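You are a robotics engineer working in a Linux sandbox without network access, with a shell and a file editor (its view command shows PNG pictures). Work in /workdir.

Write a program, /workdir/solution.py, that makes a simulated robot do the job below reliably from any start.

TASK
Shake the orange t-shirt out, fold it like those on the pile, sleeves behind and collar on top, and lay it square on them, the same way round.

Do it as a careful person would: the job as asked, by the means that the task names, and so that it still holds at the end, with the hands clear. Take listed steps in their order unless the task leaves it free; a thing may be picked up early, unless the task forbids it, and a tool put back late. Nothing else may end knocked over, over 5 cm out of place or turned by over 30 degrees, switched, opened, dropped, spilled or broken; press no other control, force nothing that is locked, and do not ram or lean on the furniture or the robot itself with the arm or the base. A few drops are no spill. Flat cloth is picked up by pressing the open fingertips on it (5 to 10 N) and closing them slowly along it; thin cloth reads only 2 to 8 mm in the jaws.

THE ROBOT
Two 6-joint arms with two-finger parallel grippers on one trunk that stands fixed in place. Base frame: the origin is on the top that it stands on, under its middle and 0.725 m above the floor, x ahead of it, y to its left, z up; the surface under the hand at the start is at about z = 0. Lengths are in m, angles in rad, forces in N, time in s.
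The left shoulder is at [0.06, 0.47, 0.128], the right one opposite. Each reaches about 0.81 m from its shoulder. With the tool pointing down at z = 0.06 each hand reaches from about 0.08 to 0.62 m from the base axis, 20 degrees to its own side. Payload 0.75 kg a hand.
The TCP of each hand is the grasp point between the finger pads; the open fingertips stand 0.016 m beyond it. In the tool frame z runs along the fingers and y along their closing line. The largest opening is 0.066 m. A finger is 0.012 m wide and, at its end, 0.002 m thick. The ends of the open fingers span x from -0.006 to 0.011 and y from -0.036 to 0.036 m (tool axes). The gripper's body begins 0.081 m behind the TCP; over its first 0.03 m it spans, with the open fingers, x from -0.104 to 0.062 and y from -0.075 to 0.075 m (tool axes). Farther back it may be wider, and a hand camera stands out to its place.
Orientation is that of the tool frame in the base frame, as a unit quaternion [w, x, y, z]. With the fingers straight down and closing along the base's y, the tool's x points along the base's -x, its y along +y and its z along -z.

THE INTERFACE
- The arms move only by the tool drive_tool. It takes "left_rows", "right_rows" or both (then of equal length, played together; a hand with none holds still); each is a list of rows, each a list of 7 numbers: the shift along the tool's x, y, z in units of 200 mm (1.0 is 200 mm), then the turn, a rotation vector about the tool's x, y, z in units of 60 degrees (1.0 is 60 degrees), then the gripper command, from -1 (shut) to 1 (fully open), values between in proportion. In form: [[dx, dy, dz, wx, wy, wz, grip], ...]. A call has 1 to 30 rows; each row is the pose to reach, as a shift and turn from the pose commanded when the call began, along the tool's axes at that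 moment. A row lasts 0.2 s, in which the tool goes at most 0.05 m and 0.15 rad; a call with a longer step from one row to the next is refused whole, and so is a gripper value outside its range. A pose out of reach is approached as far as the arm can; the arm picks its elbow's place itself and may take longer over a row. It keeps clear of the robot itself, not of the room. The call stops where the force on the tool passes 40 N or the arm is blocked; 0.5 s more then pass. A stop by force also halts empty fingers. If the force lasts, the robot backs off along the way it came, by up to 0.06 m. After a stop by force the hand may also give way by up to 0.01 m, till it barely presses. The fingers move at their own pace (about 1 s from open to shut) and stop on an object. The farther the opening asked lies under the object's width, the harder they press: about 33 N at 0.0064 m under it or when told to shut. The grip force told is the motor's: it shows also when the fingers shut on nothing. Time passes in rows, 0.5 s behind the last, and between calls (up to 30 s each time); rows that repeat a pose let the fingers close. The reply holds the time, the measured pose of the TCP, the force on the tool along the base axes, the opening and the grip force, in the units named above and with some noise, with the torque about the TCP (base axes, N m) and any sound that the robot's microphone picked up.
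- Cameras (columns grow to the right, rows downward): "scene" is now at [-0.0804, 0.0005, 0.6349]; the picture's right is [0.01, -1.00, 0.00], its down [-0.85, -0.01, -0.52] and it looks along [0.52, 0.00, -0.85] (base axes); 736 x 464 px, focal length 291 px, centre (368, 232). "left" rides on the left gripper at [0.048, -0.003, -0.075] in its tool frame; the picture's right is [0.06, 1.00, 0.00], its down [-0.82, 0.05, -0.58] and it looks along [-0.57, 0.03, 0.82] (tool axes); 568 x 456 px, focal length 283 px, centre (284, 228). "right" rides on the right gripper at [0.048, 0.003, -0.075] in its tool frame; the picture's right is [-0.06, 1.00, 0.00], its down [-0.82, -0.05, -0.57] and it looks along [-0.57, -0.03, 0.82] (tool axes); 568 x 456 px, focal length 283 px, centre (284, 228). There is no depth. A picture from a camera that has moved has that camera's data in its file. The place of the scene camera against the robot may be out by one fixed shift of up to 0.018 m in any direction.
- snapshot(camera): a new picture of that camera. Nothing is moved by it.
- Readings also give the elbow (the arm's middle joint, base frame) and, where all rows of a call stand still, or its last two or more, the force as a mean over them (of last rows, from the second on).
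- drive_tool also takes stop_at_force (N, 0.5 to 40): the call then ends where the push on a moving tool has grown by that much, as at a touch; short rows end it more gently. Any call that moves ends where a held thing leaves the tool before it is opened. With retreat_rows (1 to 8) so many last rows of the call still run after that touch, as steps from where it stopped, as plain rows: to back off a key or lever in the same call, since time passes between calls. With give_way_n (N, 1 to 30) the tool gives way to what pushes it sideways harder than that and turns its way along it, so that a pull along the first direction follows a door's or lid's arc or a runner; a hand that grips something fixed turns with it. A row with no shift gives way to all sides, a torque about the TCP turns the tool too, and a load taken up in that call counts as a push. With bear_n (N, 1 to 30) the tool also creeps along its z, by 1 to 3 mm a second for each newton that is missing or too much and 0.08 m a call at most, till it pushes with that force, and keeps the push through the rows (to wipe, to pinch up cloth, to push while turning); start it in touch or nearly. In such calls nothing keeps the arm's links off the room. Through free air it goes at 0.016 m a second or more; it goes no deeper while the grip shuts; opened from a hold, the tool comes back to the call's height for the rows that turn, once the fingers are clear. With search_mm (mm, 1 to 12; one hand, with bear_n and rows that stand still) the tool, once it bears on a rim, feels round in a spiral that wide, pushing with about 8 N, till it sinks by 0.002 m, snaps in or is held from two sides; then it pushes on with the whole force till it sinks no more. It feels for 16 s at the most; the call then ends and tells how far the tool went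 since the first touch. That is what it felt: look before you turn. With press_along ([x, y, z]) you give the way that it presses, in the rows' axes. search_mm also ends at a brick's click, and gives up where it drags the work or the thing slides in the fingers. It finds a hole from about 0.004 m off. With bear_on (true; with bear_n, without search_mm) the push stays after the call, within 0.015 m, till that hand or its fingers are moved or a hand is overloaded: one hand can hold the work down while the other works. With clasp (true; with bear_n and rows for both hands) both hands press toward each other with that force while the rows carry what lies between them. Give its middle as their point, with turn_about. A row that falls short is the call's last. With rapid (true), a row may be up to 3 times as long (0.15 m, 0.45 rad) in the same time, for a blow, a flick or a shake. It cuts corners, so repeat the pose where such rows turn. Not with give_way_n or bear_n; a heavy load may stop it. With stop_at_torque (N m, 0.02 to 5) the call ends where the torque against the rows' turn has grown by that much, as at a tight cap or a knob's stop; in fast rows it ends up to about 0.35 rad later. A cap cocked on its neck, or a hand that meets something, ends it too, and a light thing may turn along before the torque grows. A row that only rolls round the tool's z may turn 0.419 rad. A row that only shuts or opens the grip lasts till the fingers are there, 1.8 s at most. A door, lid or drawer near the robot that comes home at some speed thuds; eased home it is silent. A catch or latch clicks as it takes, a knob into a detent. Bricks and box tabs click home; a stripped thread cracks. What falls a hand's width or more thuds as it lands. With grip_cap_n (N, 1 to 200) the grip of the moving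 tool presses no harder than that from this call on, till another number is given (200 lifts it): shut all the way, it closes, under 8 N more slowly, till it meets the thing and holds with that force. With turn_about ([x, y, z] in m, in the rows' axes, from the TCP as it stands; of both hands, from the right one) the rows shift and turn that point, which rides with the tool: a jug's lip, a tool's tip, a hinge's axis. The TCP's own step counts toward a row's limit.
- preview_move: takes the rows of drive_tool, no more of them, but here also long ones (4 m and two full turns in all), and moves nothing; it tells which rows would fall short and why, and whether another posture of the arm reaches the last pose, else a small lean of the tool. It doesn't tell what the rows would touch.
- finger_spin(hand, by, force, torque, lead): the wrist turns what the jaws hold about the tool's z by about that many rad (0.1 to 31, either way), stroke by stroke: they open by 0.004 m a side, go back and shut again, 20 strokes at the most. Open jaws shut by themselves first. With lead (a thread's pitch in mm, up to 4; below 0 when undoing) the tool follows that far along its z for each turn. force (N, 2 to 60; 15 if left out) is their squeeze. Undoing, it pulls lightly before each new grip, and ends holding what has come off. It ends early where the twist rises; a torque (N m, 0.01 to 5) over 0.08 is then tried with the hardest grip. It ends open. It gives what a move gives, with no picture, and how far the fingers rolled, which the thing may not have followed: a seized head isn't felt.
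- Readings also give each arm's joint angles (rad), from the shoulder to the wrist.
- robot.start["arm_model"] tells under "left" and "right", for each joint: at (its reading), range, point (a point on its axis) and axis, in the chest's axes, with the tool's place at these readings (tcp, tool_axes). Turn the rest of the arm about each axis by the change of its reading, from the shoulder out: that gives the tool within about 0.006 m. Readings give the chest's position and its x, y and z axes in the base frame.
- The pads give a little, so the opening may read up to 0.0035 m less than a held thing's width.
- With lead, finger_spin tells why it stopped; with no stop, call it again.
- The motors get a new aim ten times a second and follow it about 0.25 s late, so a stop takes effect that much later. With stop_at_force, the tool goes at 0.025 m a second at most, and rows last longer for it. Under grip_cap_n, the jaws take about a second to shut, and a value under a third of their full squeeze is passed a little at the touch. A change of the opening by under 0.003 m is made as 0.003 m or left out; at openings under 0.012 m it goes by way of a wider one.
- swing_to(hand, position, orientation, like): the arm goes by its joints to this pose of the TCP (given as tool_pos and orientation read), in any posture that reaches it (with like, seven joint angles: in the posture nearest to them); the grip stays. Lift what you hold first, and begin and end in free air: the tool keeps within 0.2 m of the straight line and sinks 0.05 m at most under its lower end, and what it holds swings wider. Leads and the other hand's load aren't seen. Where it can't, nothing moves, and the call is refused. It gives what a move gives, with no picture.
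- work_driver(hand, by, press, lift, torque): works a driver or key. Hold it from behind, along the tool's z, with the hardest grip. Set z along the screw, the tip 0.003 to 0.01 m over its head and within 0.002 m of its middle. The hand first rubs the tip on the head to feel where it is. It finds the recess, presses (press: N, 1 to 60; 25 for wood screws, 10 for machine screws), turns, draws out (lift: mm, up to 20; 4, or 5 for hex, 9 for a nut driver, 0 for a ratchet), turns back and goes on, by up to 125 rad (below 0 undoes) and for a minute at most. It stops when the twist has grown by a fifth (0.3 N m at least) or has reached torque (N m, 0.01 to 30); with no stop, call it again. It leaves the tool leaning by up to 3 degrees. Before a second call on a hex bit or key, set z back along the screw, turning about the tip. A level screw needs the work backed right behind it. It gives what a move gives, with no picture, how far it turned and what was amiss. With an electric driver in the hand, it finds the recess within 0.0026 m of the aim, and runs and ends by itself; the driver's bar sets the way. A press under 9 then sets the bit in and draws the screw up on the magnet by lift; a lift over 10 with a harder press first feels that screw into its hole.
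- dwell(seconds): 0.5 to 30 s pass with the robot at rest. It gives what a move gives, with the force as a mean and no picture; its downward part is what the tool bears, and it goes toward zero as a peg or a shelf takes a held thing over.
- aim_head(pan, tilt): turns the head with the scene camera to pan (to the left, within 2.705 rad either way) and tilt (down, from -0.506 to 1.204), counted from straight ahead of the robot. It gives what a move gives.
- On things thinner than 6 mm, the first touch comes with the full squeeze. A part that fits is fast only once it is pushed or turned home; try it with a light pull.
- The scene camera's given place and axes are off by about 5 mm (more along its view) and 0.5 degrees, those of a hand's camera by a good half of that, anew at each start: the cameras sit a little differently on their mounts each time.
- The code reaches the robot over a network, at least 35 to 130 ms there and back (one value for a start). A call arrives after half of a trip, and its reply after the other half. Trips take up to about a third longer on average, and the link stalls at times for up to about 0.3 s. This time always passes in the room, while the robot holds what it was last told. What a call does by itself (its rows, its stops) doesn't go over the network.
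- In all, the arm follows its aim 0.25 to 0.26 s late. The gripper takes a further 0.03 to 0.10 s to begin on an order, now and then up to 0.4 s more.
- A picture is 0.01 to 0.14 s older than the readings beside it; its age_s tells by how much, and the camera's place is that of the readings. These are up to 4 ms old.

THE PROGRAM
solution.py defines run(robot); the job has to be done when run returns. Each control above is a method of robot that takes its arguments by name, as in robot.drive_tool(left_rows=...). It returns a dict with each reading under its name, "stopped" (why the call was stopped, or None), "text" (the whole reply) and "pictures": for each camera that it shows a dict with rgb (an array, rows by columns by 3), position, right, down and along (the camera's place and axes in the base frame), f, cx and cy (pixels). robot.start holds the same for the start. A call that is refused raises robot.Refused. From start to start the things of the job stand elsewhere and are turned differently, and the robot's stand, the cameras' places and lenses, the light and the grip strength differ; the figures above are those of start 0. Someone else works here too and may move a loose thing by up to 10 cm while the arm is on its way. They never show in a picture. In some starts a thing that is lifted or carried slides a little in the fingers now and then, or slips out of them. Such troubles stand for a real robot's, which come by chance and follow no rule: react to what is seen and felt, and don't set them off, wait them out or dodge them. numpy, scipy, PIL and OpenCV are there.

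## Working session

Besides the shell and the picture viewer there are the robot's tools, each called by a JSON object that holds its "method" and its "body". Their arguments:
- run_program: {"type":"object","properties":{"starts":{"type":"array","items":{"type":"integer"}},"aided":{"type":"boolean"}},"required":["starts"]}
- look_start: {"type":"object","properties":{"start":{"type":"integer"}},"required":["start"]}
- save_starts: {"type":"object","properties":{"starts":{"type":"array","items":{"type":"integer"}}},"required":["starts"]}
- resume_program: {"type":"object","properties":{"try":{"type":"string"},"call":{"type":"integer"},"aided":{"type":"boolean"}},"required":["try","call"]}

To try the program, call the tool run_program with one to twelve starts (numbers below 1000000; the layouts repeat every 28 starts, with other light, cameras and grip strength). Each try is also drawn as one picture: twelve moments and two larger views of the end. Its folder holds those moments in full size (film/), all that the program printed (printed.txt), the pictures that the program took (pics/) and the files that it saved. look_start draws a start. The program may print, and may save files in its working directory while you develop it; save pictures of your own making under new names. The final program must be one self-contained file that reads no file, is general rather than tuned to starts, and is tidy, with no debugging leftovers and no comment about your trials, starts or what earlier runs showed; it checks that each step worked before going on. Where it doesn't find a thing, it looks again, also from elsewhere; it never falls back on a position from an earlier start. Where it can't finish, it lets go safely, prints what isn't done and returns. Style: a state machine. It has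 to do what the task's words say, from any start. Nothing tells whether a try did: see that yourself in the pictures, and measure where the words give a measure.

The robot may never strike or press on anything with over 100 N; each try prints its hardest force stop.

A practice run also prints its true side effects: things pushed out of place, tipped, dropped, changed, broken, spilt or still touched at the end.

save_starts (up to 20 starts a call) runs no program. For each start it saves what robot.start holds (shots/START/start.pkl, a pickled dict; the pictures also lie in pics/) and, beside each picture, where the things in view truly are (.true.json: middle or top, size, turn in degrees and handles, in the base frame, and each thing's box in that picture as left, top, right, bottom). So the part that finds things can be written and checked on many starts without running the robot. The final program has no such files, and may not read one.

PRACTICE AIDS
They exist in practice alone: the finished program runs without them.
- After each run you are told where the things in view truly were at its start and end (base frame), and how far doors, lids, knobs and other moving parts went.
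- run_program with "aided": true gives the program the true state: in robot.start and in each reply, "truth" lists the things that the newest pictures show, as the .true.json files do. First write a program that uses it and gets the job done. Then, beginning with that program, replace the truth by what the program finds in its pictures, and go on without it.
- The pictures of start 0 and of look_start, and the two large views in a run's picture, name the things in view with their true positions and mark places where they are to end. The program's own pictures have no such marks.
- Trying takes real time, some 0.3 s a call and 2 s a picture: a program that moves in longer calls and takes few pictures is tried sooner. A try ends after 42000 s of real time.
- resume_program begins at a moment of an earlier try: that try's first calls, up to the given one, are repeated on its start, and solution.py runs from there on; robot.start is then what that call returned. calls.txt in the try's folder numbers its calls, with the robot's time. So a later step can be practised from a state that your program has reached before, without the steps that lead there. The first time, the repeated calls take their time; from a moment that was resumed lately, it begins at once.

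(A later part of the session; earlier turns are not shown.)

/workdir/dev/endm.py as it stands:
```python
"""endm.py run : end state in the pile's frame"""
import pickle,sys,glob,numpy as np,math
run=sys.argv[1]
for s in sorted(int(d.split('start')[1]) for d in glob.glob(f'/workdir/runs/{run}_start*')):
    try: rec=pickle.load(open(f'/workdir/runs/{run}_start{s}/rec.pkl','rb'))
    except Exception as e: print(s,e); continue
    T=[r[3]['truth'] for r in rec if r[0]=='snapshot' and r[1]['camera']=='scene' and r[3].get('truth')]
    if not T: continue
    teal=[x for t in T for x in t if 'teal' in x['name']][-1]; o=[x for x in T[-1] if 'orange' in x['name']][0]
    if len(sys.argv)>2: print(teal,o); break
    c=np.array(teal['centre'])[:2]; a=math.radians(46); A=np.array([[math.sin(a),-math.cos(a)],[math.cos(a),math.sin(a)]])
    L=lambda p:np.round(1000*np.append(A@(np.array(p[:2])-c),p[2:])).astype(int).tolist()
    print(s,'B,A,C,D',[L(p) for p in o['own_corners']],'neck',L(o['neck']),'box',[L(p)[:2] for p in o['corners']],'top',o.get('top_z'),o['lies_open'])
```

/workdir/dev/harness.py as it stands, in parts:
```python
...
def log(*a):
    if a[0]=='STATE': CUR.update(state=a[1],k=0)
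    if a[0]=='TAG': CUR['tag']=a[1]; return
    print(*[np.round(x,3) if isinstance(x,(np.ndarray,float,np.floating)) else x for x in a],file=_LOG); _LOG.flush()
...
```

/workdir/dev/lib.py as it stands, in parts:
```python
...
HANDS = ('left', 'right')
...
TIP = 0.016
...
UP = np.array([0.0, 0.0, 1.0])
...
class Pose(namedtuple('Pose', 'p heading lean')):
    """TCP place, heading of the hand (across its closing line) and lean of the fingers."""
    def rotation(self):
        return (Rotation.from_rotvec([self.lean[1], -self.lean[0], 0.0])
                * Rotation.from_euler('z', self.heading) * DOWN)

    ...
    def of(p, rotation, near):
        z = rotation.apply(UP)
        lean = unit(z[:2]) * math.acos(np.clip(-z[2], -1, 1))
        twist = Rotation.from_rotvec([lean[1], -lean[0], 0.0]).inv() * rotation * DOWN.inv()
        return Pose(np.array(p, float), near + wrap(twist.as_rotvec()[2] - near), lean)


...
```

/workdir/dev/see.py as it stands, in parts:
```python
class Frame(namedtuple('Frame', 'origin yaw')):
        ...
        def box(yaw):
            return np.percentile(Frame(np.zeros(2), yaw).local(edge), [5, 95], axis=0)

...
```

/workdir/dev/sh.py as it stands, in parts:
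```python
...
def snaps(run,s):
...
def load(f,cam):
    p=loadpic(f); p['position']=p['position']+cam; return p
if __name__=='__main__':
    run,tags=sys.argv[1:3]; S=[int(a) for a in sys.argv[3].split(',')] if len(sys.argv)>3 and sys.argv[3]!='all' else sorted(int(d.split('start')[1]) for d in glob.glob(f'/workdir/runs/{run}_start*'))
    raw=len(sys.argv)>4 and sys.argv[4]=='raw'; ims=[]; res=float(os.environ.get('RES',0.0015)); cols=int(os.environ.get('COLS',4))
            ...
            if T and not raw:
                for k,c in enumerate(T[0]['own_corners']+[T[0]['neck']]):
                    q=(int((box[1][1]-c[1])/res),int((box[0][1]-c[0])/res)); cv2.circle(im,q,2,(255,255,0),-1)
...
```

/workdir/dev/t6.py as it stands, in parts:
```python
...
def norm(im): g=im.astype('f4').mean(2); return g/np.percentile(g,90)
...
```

```bash
cd /workdir/dev; python3 endm.py 018; for s in $(seq 12 23); do echo == $s; grep -E "VARIANT|STRIP|THIN|PACKET|FINAL|TROUBLE|SPREAD|SHOULDER|^HEM" ../runs/018_start$s/log.txt; awk '/STATE take_strip/{f=1} f&&/PINCH/' ../runs/018_start$s/log.txt; done; Z=0.053 RES=0.0009 COLS=5 BOX="(0.3,0.66),(-0.31,0.1)" python3 sh.py 018 drape1 all
```

```text
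12 B,A,C,D [[52, -86, 54], [-63, -84, 48], [21, -55, 59], [-17, -44, 50]] neck [-26, -103, 45] box [[-97, 101], [-123, -81], [95, -84], [86, 101]] top 0.08 0.3
13 B,A,C,D [[-199, -24, 3], [-165, 108, 34], [-368, -83, 1], [50, -205, 11]] neck [-183, -234, 2] box [[-368, -73], [-238, -243], [57, -208], [-135, 152]] top 0.099 0.55
14 B,A,C,D [[44, -50, 51], [-50, -39, 48], [-38, -55, 57], [37, -40, 50]] neck [-3, -98, 43] box [[-106, 120], [-92, -106], [91, -54], [66, 129]] top 0.086 0.3
15 B,A,C,D [[66, -81, 48], [-66, -79, 47], [11, -38, 70], [12, -41, 53]] neck [-3, -86, 43] box [[-78, 123], [-107, -74], [111, -68], [88, 113]] top 0.079 0.29
16 B,A,C,D [[98, -58, 46], [-72, -100, 56], [20, -38, 59], [57, -37, 56]] neck [-3, -100, 43] box [[-109, 99], [-104, -99], [93, -82], [83, 121]] top 0.077 0.32
17 B,A,C,D [[-9, -48, 51], [-21, -43, 54], [-14, -58, 56], [14, -67, 44]] neck [0, -105, 43] box [[-104, -74], [100, -70], [79, 110], [-88, 126]] top 0.081 0.3
18 B,A,C,D [[-70, -135, 11], [-253, -245, 2], [-190, -95, 1], [-237, -238, 28]] neck [-90, -105, 79] box [[-281, -153], [-207, -240], [-39, -85], [-175, -19]] top 0.092 0.24
19 B,A,C,D [[88, -76, 50], [-88, -85, 45], [4, -43, 54], [24, -30, 49]] neck [-33, -89, 48] box [[-86, 117], [-126, -65], [113, -66], [90, 114]] top 0.077 0.31
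20 B,A,C,D [[-46, -79, 49], [24, -59, 43], [-64, -43, 77], [54, -31, 53]] neck [-43, -91, 45] box [[-86, -98], [93, -63], [74, 109], [-83, 113]] top 0.103 0.27
21 B,A,C,D [[50, -88, 48], [-74, -93, 54], [32, -40, 57], [-25, -46, 49]] neck [-15, -95, 44] box [[-86, 115], [-112, -79], [91, -86], [86, 107]] top 0.076 0.28
22 B,A,C,D [[90, -93, 59], [-75, -109, 57], [35, -2, 57], [22, -44, 50]] neck [-48, -85, 60] box [[-88, 117], [-100, -105], [104, -87], [85, 104]] top 0.087 0.3
23 B,A,C,D [[97, -54, 44], [-43, -76, 51], [7, -27, 56], [35, -20, 52]] neck [-1, -83, 43] box [[-88, 119], [-106, -75], [114, -62], [89, 137]] top 0.075 0.3
== 12
VARIANT {'troubles': 0, 'turnz': 0.192, 'inset': 0.04, 'leans': (0.65, 0.0), 'open': 0.056, 'mid': 0.0, 'again': 0, 'lean3': -0.25, 'free': 0.02, 'wipe': 0.025}
SPREAD 0.221 0.167
HEM 0.935 202.585 [0.298 0.293]
SHOULDER 0.976 214.657 [ 0.184 -0.14 ] True
STRIP [ 0.22  -0.023] 64.801 [0.178 0.181 0.183 0.184 0.183 0.183 0.183 0.18  0.176] 0.435 0.002
PACKET [ 0.001 -0.11 ] 2.498 [0.222 0.23  0.234 0.23  0.224 0.186 0.184 0.189 0.188] 0.227 0.012 [0.0062, 0.0061]
FINAL [0.    0.007] -3.247 [0.211 0.225 0.233 0.233 0.225 0.215 0.207 0.201 0.193] 0.231 0.014
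PINCH left [0.164 0.003 0.025] [ 0.165 -0.001  0.019] 0.006
PINCH right [ 0.266 -0.045  0.028] [ 0.264 -0.041  0.017] 0.006
== 13
VARIANT {'troubles': 0, 'turnz': 0.196, 'inset': 0.046, 'leans': (0.65, 0.0), 'open': 0.056, 'mid': 0.0, 'again': 1, 'lean3': -0.25, 'free': 0.02, 'wipe': 0.025}
SPREAD 0.133 0.091
HEM 0.935 201.806 [0.315 0.321]
SHOULDER 0.494 208.659 [ 0.172 -0.14 ] True
TROUBLE no shoulder lies flat
== 14
VARIANT {'troubles': 0, 'turnz': 0.192, 'inset': 0.052, 'leans': (0.65, 0.0), 'open': 0.05, 'mid': 0.0, 'again': 1, 'lean3': -0.25, 'free': 0.02, 'wipe': 0.04}
SPREAD 0.157 0.117
HEM 1.0 201.27 [0.295 0.291]
SHOULDER 0.952 220.088 [ 0.208 -0.15 ] True
STRIP [ 0.227 -0.023] 65.45 [0.187 0.192 0.194 0.188 0.186 0.186 0.187 0.189 0.191] 0.43 0.009
THIN ['right']
PACKET [ 0.015 -0.115] 3.35 [0.192 0.212 0.223 0.222 0.224 0.225 0.22  0.219 0.224] 0.255 0.005 [0.005, 0.0056]
PACKET [-0.003 -0.117] -0.646 [0.207 0.221 0.228 0.223 0.225 0.224 0.224 0.22  0.214] 0.259 0.006 [0.005, 0.0053]
FINAL [-0.001  0.016] -2.459 [0.173 0.201 0.224 0.226 0.227 0.227 0.227 0.227 0.215] 0.256 0.007
PINCH left [ 0.18  -0.002  0.025] [ 0.181 -0.004  0.024] 0.005
PINCH right [ 0.266 -0.041  0.028] [ 0.264 -0.039  0.019] 0.004
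PINCH left [ 0.18  -0.002  0.025] [ 0.181 -0.004  0.025] 0.005
PINCH right [ 0.276 -0.046  0.028] [ 0.276 -0.042  0.02 ] 0.006
== 15
VARIANT {'troubles': 0, 'turnz': 0.196, 'inset': 0.04, 'leans': (0.65, 0.0), 'open': 0.05, 'mid': 0.0, 'again': 0, 'lean3': -0.45, 'free': 0.02, 'wipe': 0.04}
SPREAD 0.139 0.125
HEM 1.0 202.87 [0.312 0.33 ]
SHOULDER 0.711 200.299 [ 0.15  -0.109] True
STRIP [ 0.225 -0.029] 65.005 [0.185 0.188 0.188 0.19  0.19  0.19  0.191 0.19  0.188] 0.439 0.002
PACKET [ 0.017 -0.1  ] 4.319 [0.226 0.235 0.239 0.24  0.234 0.23  0.225 0.204 0.204] 0.228 0.005 [0.0062, 0.0065]
FINAL [0.01  0.021] -1.098 [0.176 0.227 0.241 0.243 0.238 0.232 0.225 0.214 0.205] 0.233 0.012
PINCH left [ 0.166 -0.001  0.025] [ 0.167 -0.003  0.021] 0.006
PINCH right [ 0.275 -0.052  0.028] [ 0.276 -0.049  0.023] 0.007
== 16
VARIANT {'troubles': 0, 'turnz': 0.192, 'inset': 0.046, 'leans': (0.62, 0.03), 'open': 0.056, 'mid': 0.0, 'again': 0, 'lean3': -0.45, 'free': 0.03, 'wipe': 0.025}
SPREAD 0.157 0.109
HEM 0.913 202.016 [0.325 0.33 ]
SHOULDER 0.614 199.826 [ 0.154 -0.103] True
STRIP [ 0.221 -0.028] 64.024 [0.194 0.195 0.194 0.194 0.192 0.19  0.188 0.186 0.185] 0.437 0.003
PACKET [ 0.019 -0.107] 6.552 [0.203 0.209 0.216 0.217 0.223 0.22  0.22  0.199 0.204] 0.225 0.006 [0.0067, 0.0072]
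FINAL [0.005 0.012] 1.265 [0.195 0.211 0.217 0.223 0.224 0.223 0.22  0.216 0.207] 0.238 0.008
PINCH left [ 0.168 -0.002  0.025] [ 0.169 -0.005  0.021] 0.007
PINCH right [ 0.266 -0.05   0.028] [ 0.265 -0.046  0.021] 0.008
== 17
VARIANT {'troubles': 0, 'turnz': 0.196, 'inset': 0.052, 'leans': (0.62, 0.03), 'open': 0.056, 'mid': 0.0, 'again': 1, 'lean3': -0.45, 'free': 0.03, 'wipe': 0.025}
SPREAD 0.159 0.125
HEM 0.957 199.89 [0.332 0.33 ]
SHOULDER 0.675 201.046 [ 0.147 -0.105] True
STRIP [ 0.214 -0.033] 65.998 [0.181 0.183 0.184 0.185 0.185 0.181 0.179 0.175 0.17 ] 0.436 0.006
PACKET [ 0.026 -0.108] 8.727 [0.213 0.211 0.217 0.218 0.215 0.213 0.213 0.177 0.184] 0.238 0.007 [0.0065, 0.0079]
PACKET [ 0.008 -0.116] 1.939 [0.236 0.245 0.24  0.234 0.224 0.216 0.211 0.187 0.191] 0.26 0.015 [0.0061, 0.0079]
FINAL [0.008 0.015] -6.159 [0.186 0.236 0.244 0.236 0.23  0.223 0.219 0.215 0.205] 0.249 0.016
PINCH left [ 0.171 -0.013  0.025] [ 0.173 -0.016  0.022] 0.006
PINCH right [ 0.25  -0.048  0.028] [ 0.249 -0.045  0.022] 0.009
== 18
VARIANT {'troubles': 0, 'turnz': 0.192, 'inset': 0.04, 'leans': (0.62, 0.03), 'open': 0.05, 'mid': -0.005, 'again': 1, 'lean3': -0.25, 'free': 0.03, 'wipe': 0.04}
TROUBLE the left hand holds nothing
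== 19
VARIANT {'troubles': 0, 'turnz': 0.196, 'inset': 0.046, 'leans': (0.62, 0.03), 'open': 0.05, 'mid': -0.005, 'again': 0, 'lean3': -0.25, 'free': 0.03, 'wipe': 0.04}
SPREAD 0.261 0.265
HEM 1.0 201.888 [0.301 0.314]
SHOULDER 0.783 211.37 [ 0.173 -0.12 ] True
STRIP [ 0.222 -0.029] 63.273 [0.201 0.201 0.198 0.197 0.197 0.195 0.194 0.193 0.191] 0.432 0.008
PACKET [-0.002 -0.103] 3.085 [0.225 0.237 0.233 0.227 0.222 0.179 0.175 0.178 0.182] 0.229 0.012 [0.0063, 0.0066]
FINAL [0.001 0.021] -5.801 [0.181 0.235 0.235 0.231 0.225 0.22  0.214 0.207 0.202] 0.241 0.01
PINCH left [ 0.165 -0.005  0.025] [ 0.166 -0.006  0.023] 0.007
PINCH right [ 0.267 -0.057  0.028] [ 0.266 -0.055  0.022] 0.008
== 20
VARIANT {'troubles': 0, 'turnz': 0.192, 'inset': 0.052, 'leans': (0.52, 0.18), 'open': 0.056, 'mid': -0.005, 'again': 0, 'lean3': -0.25, 'free': 0.02, 'wipe': 0.025}
SPREAD 0.131 0.081
HEM 1.0 200.173 [0.304 0.296]
SHOULDER 0.614 213.524 [ 0.186 -0.139] False
STRIP [ 0.218 -0.018] 63.031 [0.147 0.165 0.148 0.151 0.154 0.162 0.168 0.173 0.181] 0.423 0.017
PACKET [-0.009 -0.108] -3.261 [0.195 0.209 0.208 0.202 0.194 0.187 0.177 0.159 0.161] 0.229 0.011 [0.0058, 0.0054]
FINAL [-0.002  0.014] -5.371 [0.182 0.199 0.209 0.204 0.196 0.188 0.177 0.168 0.16 ] 0.241 0.015
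PINCH left [ 0.178 -0.003  0.026] [ 0.184 -0.007  0.024] 0.006
PINCH right [ 0.25  -0.039  0.028] [ 0.249 -0.036  0.021] 0.005
== 21
VARIANT {'troubles': 0, 'turnz': 0.196, 'inset': 0.04, 'leans': (0.52, 0.18), 'open': 0.056, 'mid': -0.005, 'again': 1, 'lean3': -0.45, 'free': 0.02, 'wipe': 0.025}
SPREAD 0.135 0.127
HEM 0.957 204.698 [0.311 0.32 ]
SHOULDER 0.819 209.902 [ 0.171 -0.123] True
STRIP [ 0.216 -0.029] 62.089 [0.182 0.184 0.184 0.185 0.185 0.185 0.183 0.183 0.183] 0.434 0.003
PACKET [ 0.032 -0.096] 12.634 [0.202 0.218 0.221 0.218 0.216 0.211 0.164 0.167 0.17 ] 0.238 0.009 [0.0063, 0.0051]
PACKET [ 0.008 -0.108] 5.906 [0.223 0.225 0.223 0.219 0.214 0.169 0.175 0.172 0.176] 0.237 0.009 [0.0063, 0.005]
FINAL [0.001 0.012] -1.504 [0.21  0.223 0.225 0.22  0.215 0.207 0.201 0.191 0.182] 0.237 0.01
PINCH left [ 0.161 -0.005  0.026] [ 0.163 -0.008  0.022] 0.006
PINCH right [ 0.262 -0.059  0.028] [ 0.262 -0.057  0.023] 0.006
== 22
VARIANT {'troubles': 0, 'turnz': 0.192, 'inset': 0.046, 'leans': (0.52, 0.18), 'open': 0.05, 'mid': -0.005, 'again': 1, 'lean3': -0.45, 'free': 0.02, 'wipe': 0.04}
SPREAD 0.169 0.073
HEM 0.957 193.38 [0.348 0.324]
SHOULDER 0.639 200.654 [ 0.16  -0.094] True
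STRIP [ 0.219 -0.036] 65.158 [0.182 0.186 0.184 0.183 0.183 0.182 0.182 0.181 0.18 ] 0.438 0.002
PACKET [ 0.009 -0.117] 0.206 [0.216 0.228 0.231 0.229 0.223 0.208 0.199 0.182 0.186] 0.231 0.012 [0.0063, 0.0063]
PACKET [-0.002 -0.11 ] -1.322 [0.231 0.232 0.24  0.235 0.22  0.214 0.202 0.18  0.176] 0.249 0.014 [0.0063, 0.0053]
FINAL [-0.001  0.012] -0.167 [0.217 0.234 0.239 0.241 0.225 0.219 0.208 0.199 0.194] 0.239 0.014
PINCH left [ 0.168 -0.018  0.026] [ 0.172 -0.021  0.02 ] 0.006
PINCH right [ 0.26  -0.061  0.028] [ 0.258 -0.057  0.022] 0.006
== 23
VARIANT {'troubles': 0, 'turnz': 0.196, 'inset': 0.052, 'leans': (0.52, 0.18), 'open': 0.05, 'mid': -0.005, 'again': 0, 'lean3': -0.45, 'free': 0.02, 'wipe': 0.04}
SPREAD 0.127 0.079
HEM 0.891 212.674 [0.223 0.337]
SHOULDER 0.759 210.408 [ 0.174 -0.11 ] True
STRIP [ 0.23  -0.025] 64.063 [0.207 0.204 0.196 0.192 0.187 0.185 0.186 0.187 0.185] 0.431 0.018
THIN ['right']
PACKET [ 0.009 -0.095] -0.323 [0.223 0.238 0.238 0.233 0.231 0.227 0.219 0.179 0.18 ] 0.234 0.008 [0.0053, 0.0067]
FINAL [0.015 0.026] -8.976 [0.167 0.227 0.237 0.234 0.231 0.226 0.221 0.213 0.206] 0.256 0.012
PINCH left [ 0.183 -0.008  0.026] [ 0.186 -0.011  0.024] 0.006
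PINCH right [ 0.268 -0.049  0.028] [ 0.263 -0.043  0.02 ] 0.004
PINCH left [ 0.183 -0.008  0.026] [ 0.183 -0.01   0.024] 0.006
PINCH right [ 0.279 -0.054  0.028] [ 0.276 -0.05   0.021] 0.007
```

```bash
cd /workdir/dev; python3 - <<'E'
from sh import *
import math
ims=[]
for s in (12,14,15,16,17,19,20,21,22,23):
    L,cam=snaps('018',s); t,f,T=L[-1]; p=load(f,cam)
    teal=[x for l in L for x in (l[2] or []) if 'teal' in x['name']][-1]
    c=np.array(teal['centre'][:2]); a=math.radians(46); A=np.array([[math.sin(a),-math.cos(a)],[math.cos(a),math.sin(a)]])
    g=np.arange(-.18,.18,.0009); P=np.stack(np.meshgrid(g,g[::-1]),-1)@A+c; P=np.dstack([P,np.full(P.shape[:2],.053)])
    d=P-p['position']; z=d@p['along']; u=p['cx']-.5+p['f']*(d@p['right'])/z; v=p['cy']-.5+p['f']*(d@p['down'])/z
    im=cv2.remap(cv2.cvtColor(p['rgb'],cv2.COLOR_RGB2BGR),u.astype('f4'),v.astype('f4'),cv2.INTER_CUBIC); im=np.clip(im*(215/np.percentile(im,85)),0,255).astype('u1')
    q=lambda t,s_:(int((t+.18)/.0009),int((.18-s_)/.0009))
    cv2.rectangle(im,q(-.0945,.1145),q(.0945,-.1145),(255,255,0),1); cv2.putText(im,str(s),(10,25),0,.7,(255,0,255),2); ims.append(im)
for s in (12,14,15,16,17,19,20,21,22,23):
    f=sorted(glob.glob(f'/workdir/runs/018_start{s}/pics/*_left.png'))[-1]; im=cv2.imread(f); im=cv2.resize(im,(400,321),interpolation=cv2.INTER_AREA); ims.append(im)
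cv2.imwrite('o.png',np.vstack([np.hstack(ims[i:i+5]) for i in range(0,20,5)]))
print(teal)
E
```

```text
{'name': 'folded teal t-shirt', 'centre': [0.48, -0.131, 0.031], 'size': [0.189, 0.229, 0.021], 'yaw': 136.0, 'tilt': 0, 'foot_top_z': [0.021, 0.042]}
```

View /workdir/dev/o.png

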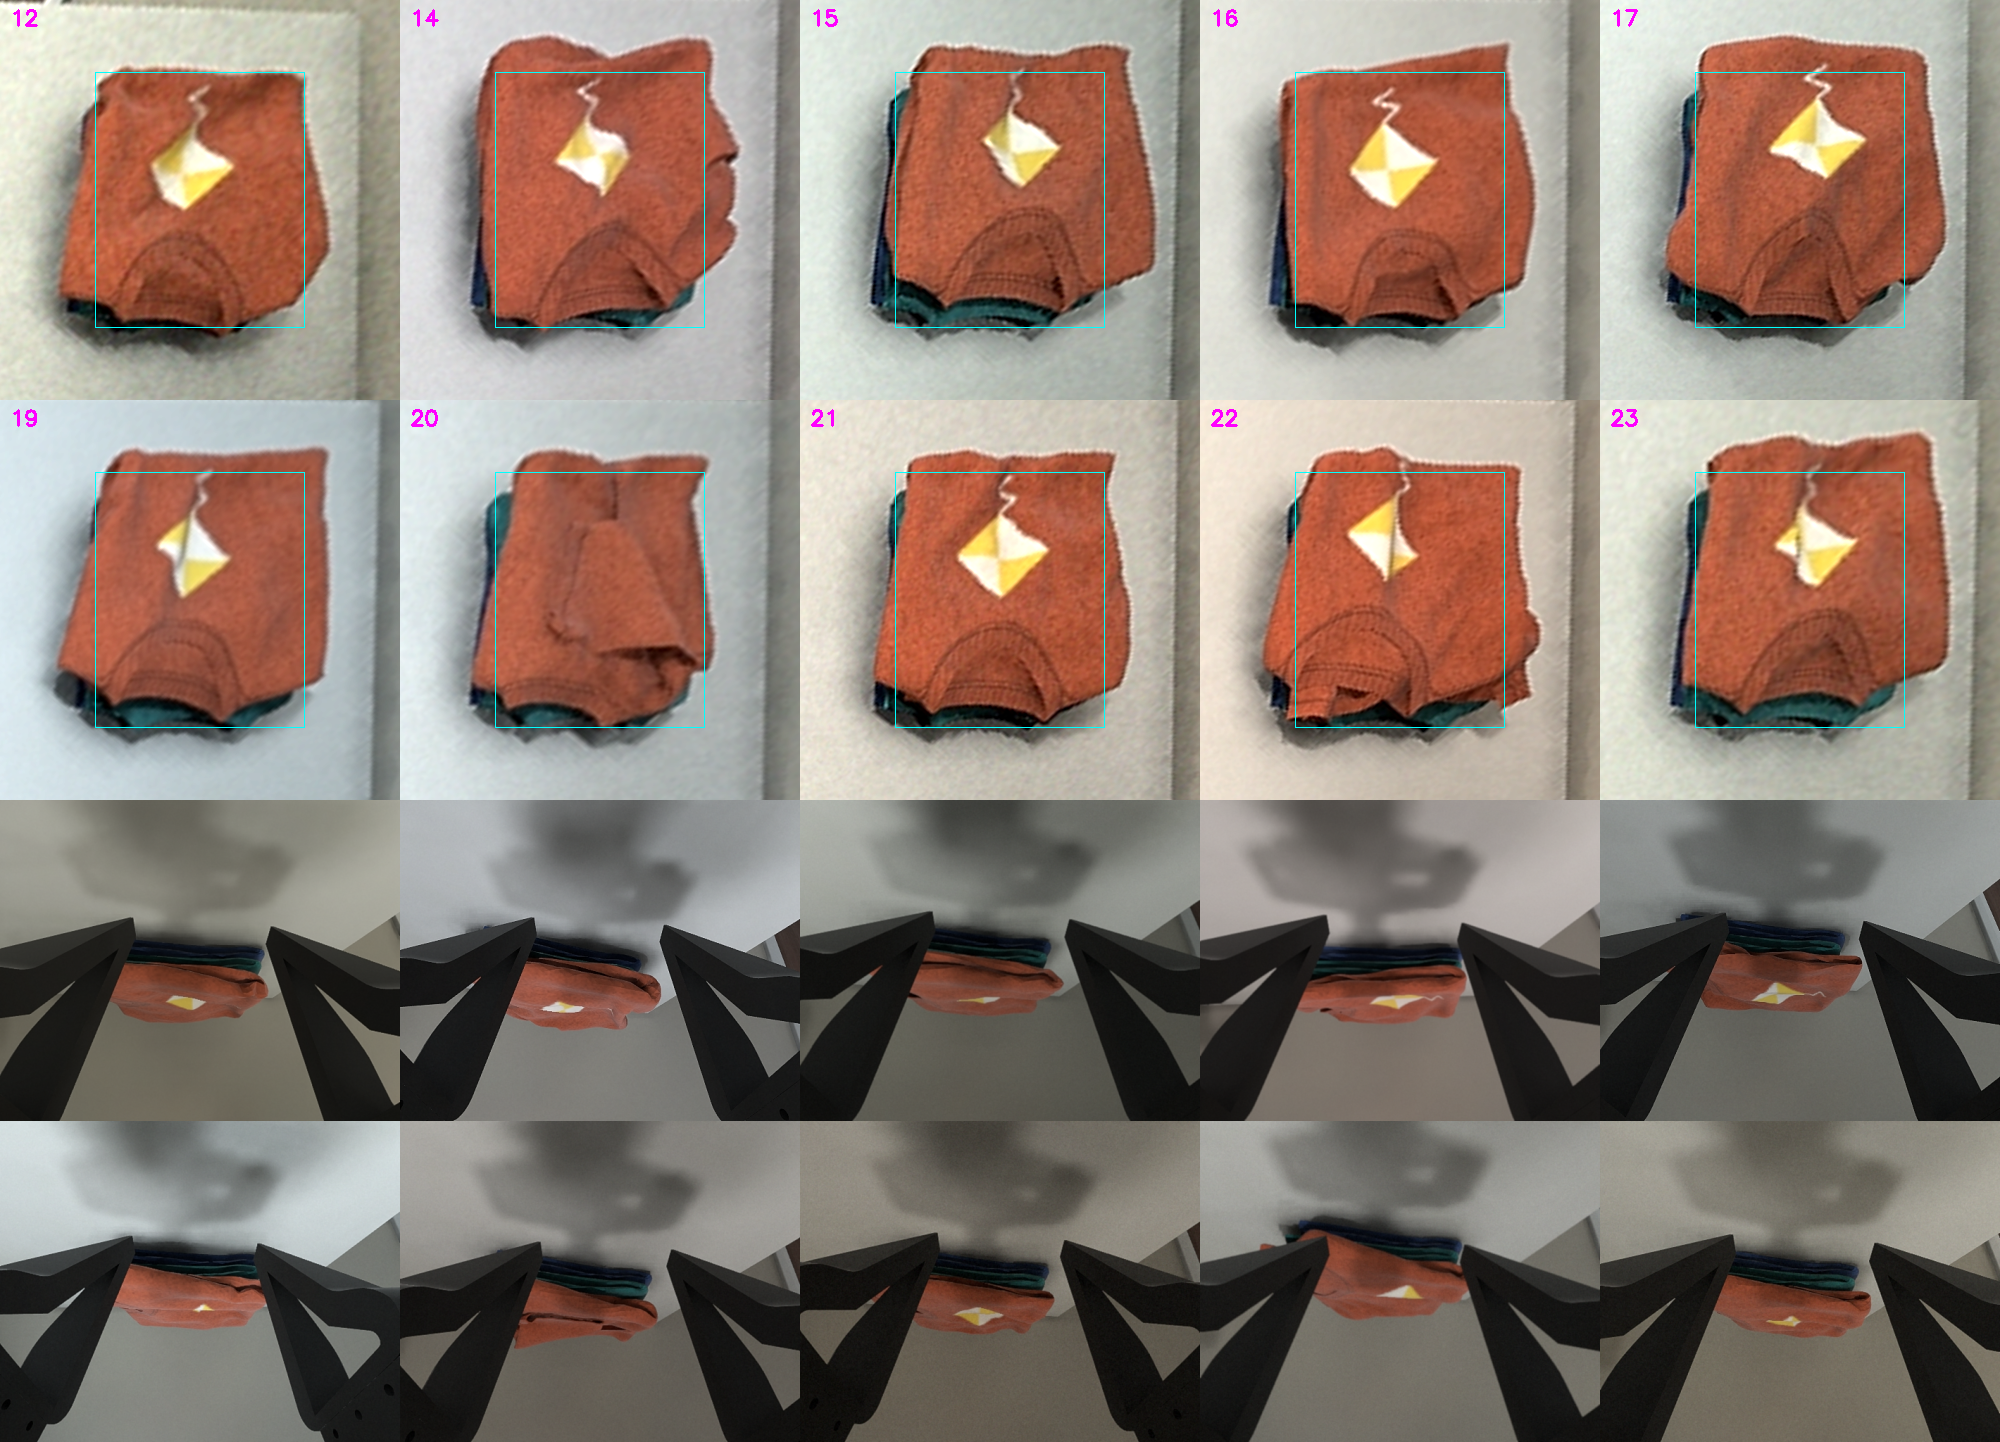

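```bash
cd /workdir/dev; cat > fr.py <<'E'
"""fr.py run tag frame [starts]: pictures rectified in the strip's or pile's frame"""
from sh import *
import math
def rect(p,c,yaw,z,box,res):
    A=np.array([[math.sin(yaw),-math.cos(yaw)],[math.cos(yaw),math.sin(yaw)]])
    P=np.stack(np.meshgrid(np.arange(*box[0],res),np.arange(*box[1],res)[::-1]),-1)@A+c; P=np.dstack([P,np.full(P.shape[:2],z)])
    d=P-p['position']; zz=d@p['along']; u=p['cx']-.5+p['f']*(d@p['right'])/zz; v=p['cy']-.5+p['f']*(d@p['down'])/zz
    im=cv2.remap(cv2.cvtColor(p['rgb'],cv2.COLOR_RGB2BGR),u.astype('f4'),v.astype('f4'),cv2.INTER_CUBIC); return np.clip(im*(215/np.percentile(im,85)),0,255).astype('u1'),A
def grid(ims,cols):
    while len(ims)%cols: ims.append(ims[0]*0)
    cv2.imwrite('/workdir/dev/o.png',np.vstack([np.hstack(ims[i:i+cols]) for i in range(0,len(ims),cols)]))
if __name__=='__main__':
    run,tag,kind=sys.argv[1:4]; ims=[]
    S=[int(a) for a in sys.argv[4].split(',')] if len(sys.argv)>4 else sorted(int(d.split('start')[1]) for d in glob.glob(f'/workdir/runs/{run}_start*'))
    for s in S:
        L,cam=snaps(run,s)
        for t,f,T in ([L[-1]] if tag=='last' else [l for l in L if re.fullmatch(tag,l[0])]):
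            p=load(f,cam); res=float(os.environ.get('RES',.001))
            if kind=='pile':
                teal=[x for l in L for x in (l[2] or []) if 'teal' in x['name']]
                c=np.array(teal[-1]['centre'][:2]) if teal else np.array(eval(re.search(r'PILE (\[.*?\])',open(f'/workdir/runs/{run}_start{s}/log.txt').read())[1].replace('[ ','[').replace('  ',' ').replace(' ',',')))
                yaw=math.radians(46); z=.056; box=((-.165,.165),(-.165,.175)); r=(.0945,.1145)
            else: c=np.array([.218,-.018]); yaw=math.radians(62); z=.008; box=((-.15,.15),(-.28,.26)); r=(.086,.22)
            im,A=rect(p,c,yaw,z,box,res); q=lambda t,s_:(int((t-box[0][0])/res),int((box[1][1]-s_)/res))
            cv2.rectangle(im,q(-r[0],r[1]),q(r[0],-r[1]),(255,255,0),1); cv2.putText(im,f'{s} {t}',(10,22),0,.6,(255,0,255),2)
            o=[x for x in (T or []) if 'orange' in x['name']]
            if o and kind!='pile':
                l=lambda k:np.round(1000*A@(np.array(k[:2])-c)).astype(int).tolist()
                for k in o[0]['own_corners']+[o[0]['neck']]: cv2.circle(im,q(*(A@(np.array(k[:2])-c))),2,(255,255,0),-1)
                print(s,t,[l(k) for k in o[0]['own_corners']],l(o[0]['neck']),[l(k) for k in o[0]['corners']],o[0]['top_z'])
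            ims.append(im)
    grid(ims,int(os.environ.get('COLS',6)))
E
RES=0.0008 COLS=5 python3 fr.py 018 take_strip strip
```

```text
12 take_strip [[26, 196], [-57, 190], [67, -128], [-33, -122]] [5, -217] [[-94, 204], [-84, -210], [78, -213], [80, 208]] 0.026
14 take_strip [[31, 175], [-37, 209], [83, -120], [3, -107]] [6, -210] [[-99, 205], [-71, -219], [99, -180], [85, 188]] 0.041
15 take_strip [[37, 199], [-37, 199], [68, -142], [2, -93]] [18, -220] [[-93, 193], [-77, -212], [95, -210], [82, 204]] 0.028
16 take_strip [[27, 185], [-37, 200], [54, -137], [9, -110]] [8, -224] [[-95, 200], [-88, -212], [91, -208], [83, 197]] 0.029
17 take_strip [[-22, 146], [-27, 181], [65, -141], [-30, -121]] [3, -228] [[-97, 195], [-85, -223], [87, -226], [57, 193]] 0.031
19 take_strip [[44, 196], [-36, 191], [33, -159], [2, -98]] [-2, -218] [[-93, 190], [-97, -210], [90, -212], [86, 201]] 0.025
20 take_strip [[-45, 198], [8, 194], [-83, -137], [82, -116]] [20, -190] [[-94, 196], [-60, -213], [75, -197], [88, 199]] 0.032
21 take_strip [[34, 187], [-43, 200], [55, -143], [-29, -114]] [-3, -225] [[-96, 197], [-96, -207], [75, -224], [88, 187]] 0.024
22 take_strip [[23, 182], [-70, 169], [76, -132], [-25, -124]] [11, -229] [[-92, 194], [-74, -221], [90, -209], [79, 194]] 0.029
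23 take_strip [[38, 198], [-30, 197], [21, -153], [5, -118]] [1, -210] [[-95, 201], [-93, -199], [106, -202], [80, 206]] 0.027
```

View /workdir/dev/o.png

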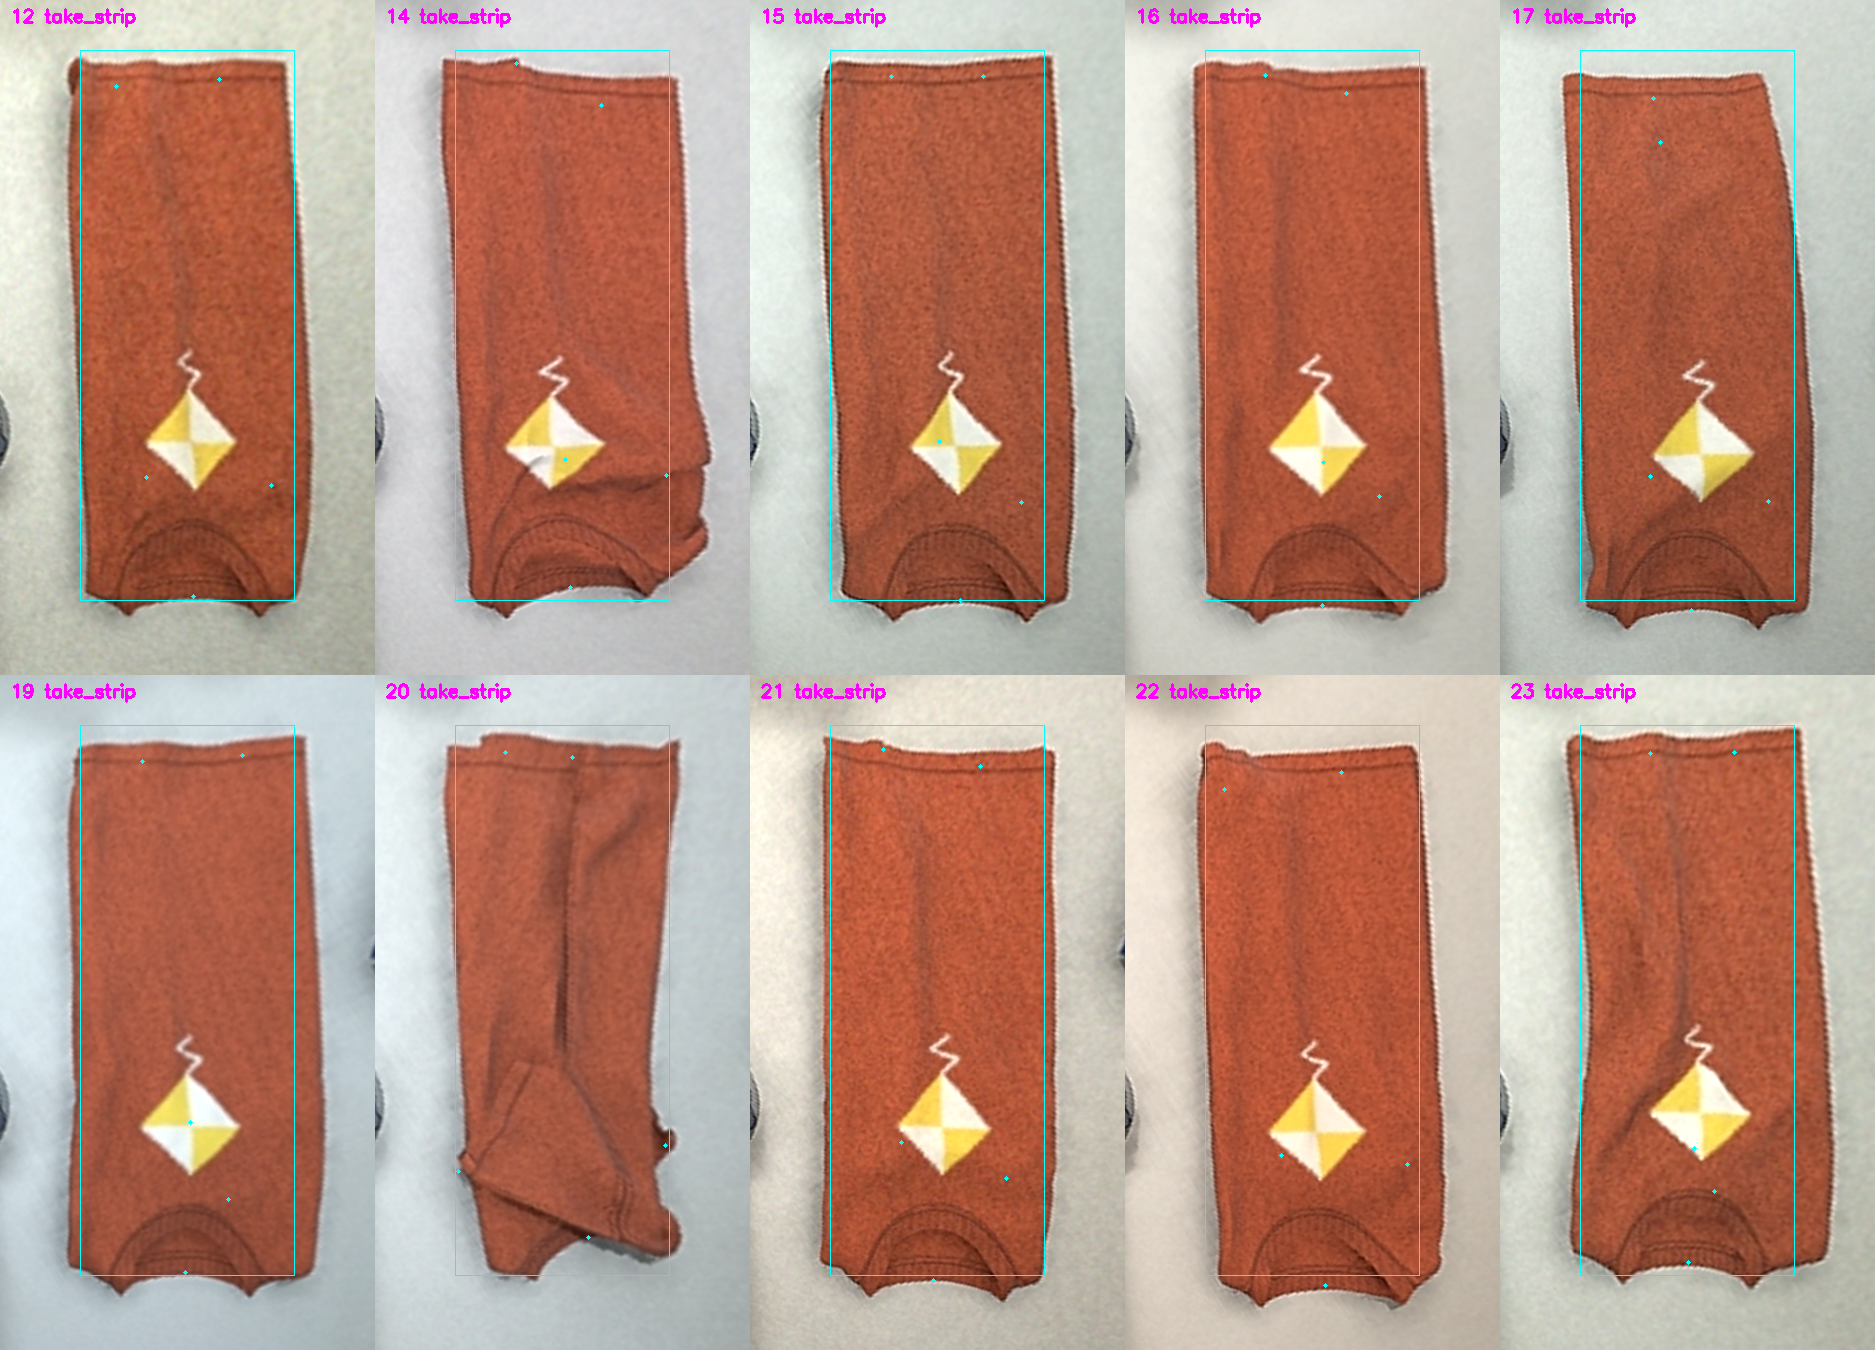

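```bash
cd /workdir/dev; python3 - <<'E'
from sh import *
ims=[]
for s in (12,15,16,17,19,22):
    L,cam=snaps('018',s)
    for tag in('hangP','ready','drape1','drape'):
        q=[l for l in L if l[0]==tag]
        if not q: continue
        p=load(q[0][1],cam); im=cv2.cvtColor(p['rgb'],cv2.COLOR_RGB2BGR)
        im=im[130:330,270:500] if tag=='hangP' else im[90:290,370:600]
        im=cv2.resize(im,None,fx=1.42,fy=1.42,interpolation=cv2.INTER_CUBIC); im=np.clip(im*(215/np.percentile(im,85)),0,255).astype('u1')
        cv2.putText(im,f'{s} {tag}',(5,20),0,.6,(255,0,255),2); ims.append(im)
        if tag.startswith('drape'): break
    print([l[0] for l in L][-7:])
cv2.imwrite('o.png',np.vstack([np.hstack(ims[i:i+6]) for i in range(0,len(ims),6)]))
E
python3 - <<'E'
import pickle,numpy as np,math,sys
exec(open('/workdir/dev/lib.py').read())
a=math.radians(46); A=np.array([[math.sin(a),-math.cos(a),0],[math.cos(a),math.sin(a),0],[0,0,1]])
for s in (12,15,16,17,19,22):
    rec=pickle.load(open(f'/workdir/runs/018_start{s}/rec.pkl','rb')); k=max(i for i,r in enumerate(rec) if 'bear_n' in r[1]); print('==',s)
    c=[x for r in rec for x in r[3].get('truth',[]) if 'teal' in x['name']][-1]['centre']; c=np.r_[c[:2],0]
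    for r in rec[k:k+7]:
        if r[0]!='drive_tool': continue
        P={h:Pose.of(r[3][h+'_tool_pos'],Rotation.from_quat(np.roll(r[3][h+'_orientation'],-1)),0) for h in HANDS}
        T={h:A@(q.p+TIP*q.rotation().apply(UP)-c) for h,q in P.items()}
        o=[x for x in (r[3].get('truth') or []) if 'orange' in x['name']]
        print([(1e3*T[h]).round().astype(int).tolist() for h in HANDS],'span',round(np.linalg.norm(T['left']-T['right']),3),'lean',[(A[:2,:2]@P[h].lean).round(2).tolist() for h in HANDS],[r[3][h+'_width'] for h in HANDS])
E
```

```text
['lay_by_diagonal', 'held', 'take_strip', 'hangP', 'ready', 'drape', 'drape1']
['lay_by_diagonal', 'held', 'take_strip', 'hangP', 'ready', 'drape', 'drape1']
['lay_by_diagonal', 'held', 'take_strip', 'hangP', 'ready', 'drape', 'drape1']
['held', 'take_strip', 'hangP', 'ready', 'drape', 'drape', 'drape1']
['lay_by_diagonal', 'held', 'take_strip', 'hangP', 'ready', 'drape', 'drape1']
['held', 'take_strip', 'hangP', 'ready', 'drape', 'drape', 'drape1']
== 12
[[-308, -173, 6], [-218, -136, 1]] span 0.097 lean [[0.63, 0.21], [0.01, 0.02]] [0.0065, 0.0064]
[[-313, -173, 247], [-217, -144, 257]] span 0.1 lean [[0.6, 0.24], [0.0, 0.04]] [0.0062, 0.0062]
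[[-61, -129, 232], [39, -136, 246]] span 0.101 lean [[0.95, -0.07], [0.06, 0.0]] [0.0062, 0.0062]
[[-60, 90, 66], [44, 83, 59]] span 0.105 lean [[0.69, -0.25], [0.19, 0.56]] [0.0062, 0.0061]
== 15
[[-305, -122, 8], [-204, -83, 7]] span 0.109 lean [[0.63, 0.22], [0.01, 0.02]] [0.0065, 0.0068]
[[-307, -123, 249], [-202, -92, 258]] span 0.11 lean [[0.6, 0.25], [-0.0, 0.04]] [0.0062, 0.0065]
[[-57, -118, 232], [51, -127, 236]] span 0.108 lean [[1.01, -0.14], [0.05, -0.02]] [0.0062, 0.0065]
[[-51, 101, 61], [63, 89, 61]] span 0.114 lean [[0.66, -0.47], [0.2, 0.35]] [0.0062, 0.0065]
== 16
[[-302, -122, 8], [-214, -88, 5]] span 0.095 lean [[0.61, 0.19], [-0.02, 0.01]] [0.0069, 0.0076]
[[-306, -120, 245], [-212, -95, 258]] span 0.098 lean [[0.57, 0.22], [-0.02, 0.01]] [0.0067, 0.0073]
[[-51, -121, 233], [47, -125, 238]] span 0.098 lean [[1.06, -0.12], [0.04, -0.02]] [0.0066, 0.0073]
[[-57, 94, 65], [46, 92, 62]] span 0.103 lean [[0.71, -0.43], [0.2, 0.35]] [0.0067, 0.0072]
== 17
[[-292, -128, 10], [-226, -99, 6]] span 0.072 lean [[0.61, 0.22], [-0.01, 0.0]] [0.0065, 0.0086]
[[-297, -125, 250], [-226, -105, 259]] span 0.074 lean [[0.57, 0.24], [-0.02, -0.0]] [0.0065, 0.0079]
[[-45, -117, 232], [28, -124, 238]] span 0.074 lean [[1.07, -0.15], [0.05, -0.02]] [0.0065, 0.0079]
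[[-41, 100, 61], [36, 93, 62]] span 0.077 lean [[0.67, -0.46], [0.18, 0.36]] [0.0065, 0.0079]
== 19
[[-254, -177, 10], [-158, -145, 6]] span 0.102 lean [[0.61, 0.2], [-0.02, 0.0]] [0.0066, 0.0077]
[[-257, -178, 247], [-157, -150, 257]] span 0.104 lean [[0.57, 0.23], [-0.02, -0.0]] [0.0063, 0.007]
[[-54, -125, 235], [49, -130, 243]] span 0.104 lean [[0.76, -0.0], [0.05, -0.0]] [0.0063, 0.007]
[[-54, 96, 68], [54, 90, 58]] span 0.108 lean [[0.7, -0.24], [0.14, 0.56]] [0.0063, 0.0066]
== 22
[[-290, -132, 6], [-214, -102, 6]] span 0.082 lean [[0.5, 0.18], [-0.16, -0.04]] [0.0065, 0.0065]
[[-296, -133, 255], [-212, -109, 258]] span 0.088 lean [[0.48, 0.2], [-0.15, -0.07]] [0.0065, 0.0063]
[[-48, -124, 229], [39, -130, 237]] span 0.088 lean [[1.07, -0.15], [0.05, -0.02]] [0.0063, 0.0063]
[[-42, 98, 63], [50, 86, 60]] span 0.092 lean [[0.68, -0.46], [0.19, 0.33]] [0.0063, 0.0063]
```

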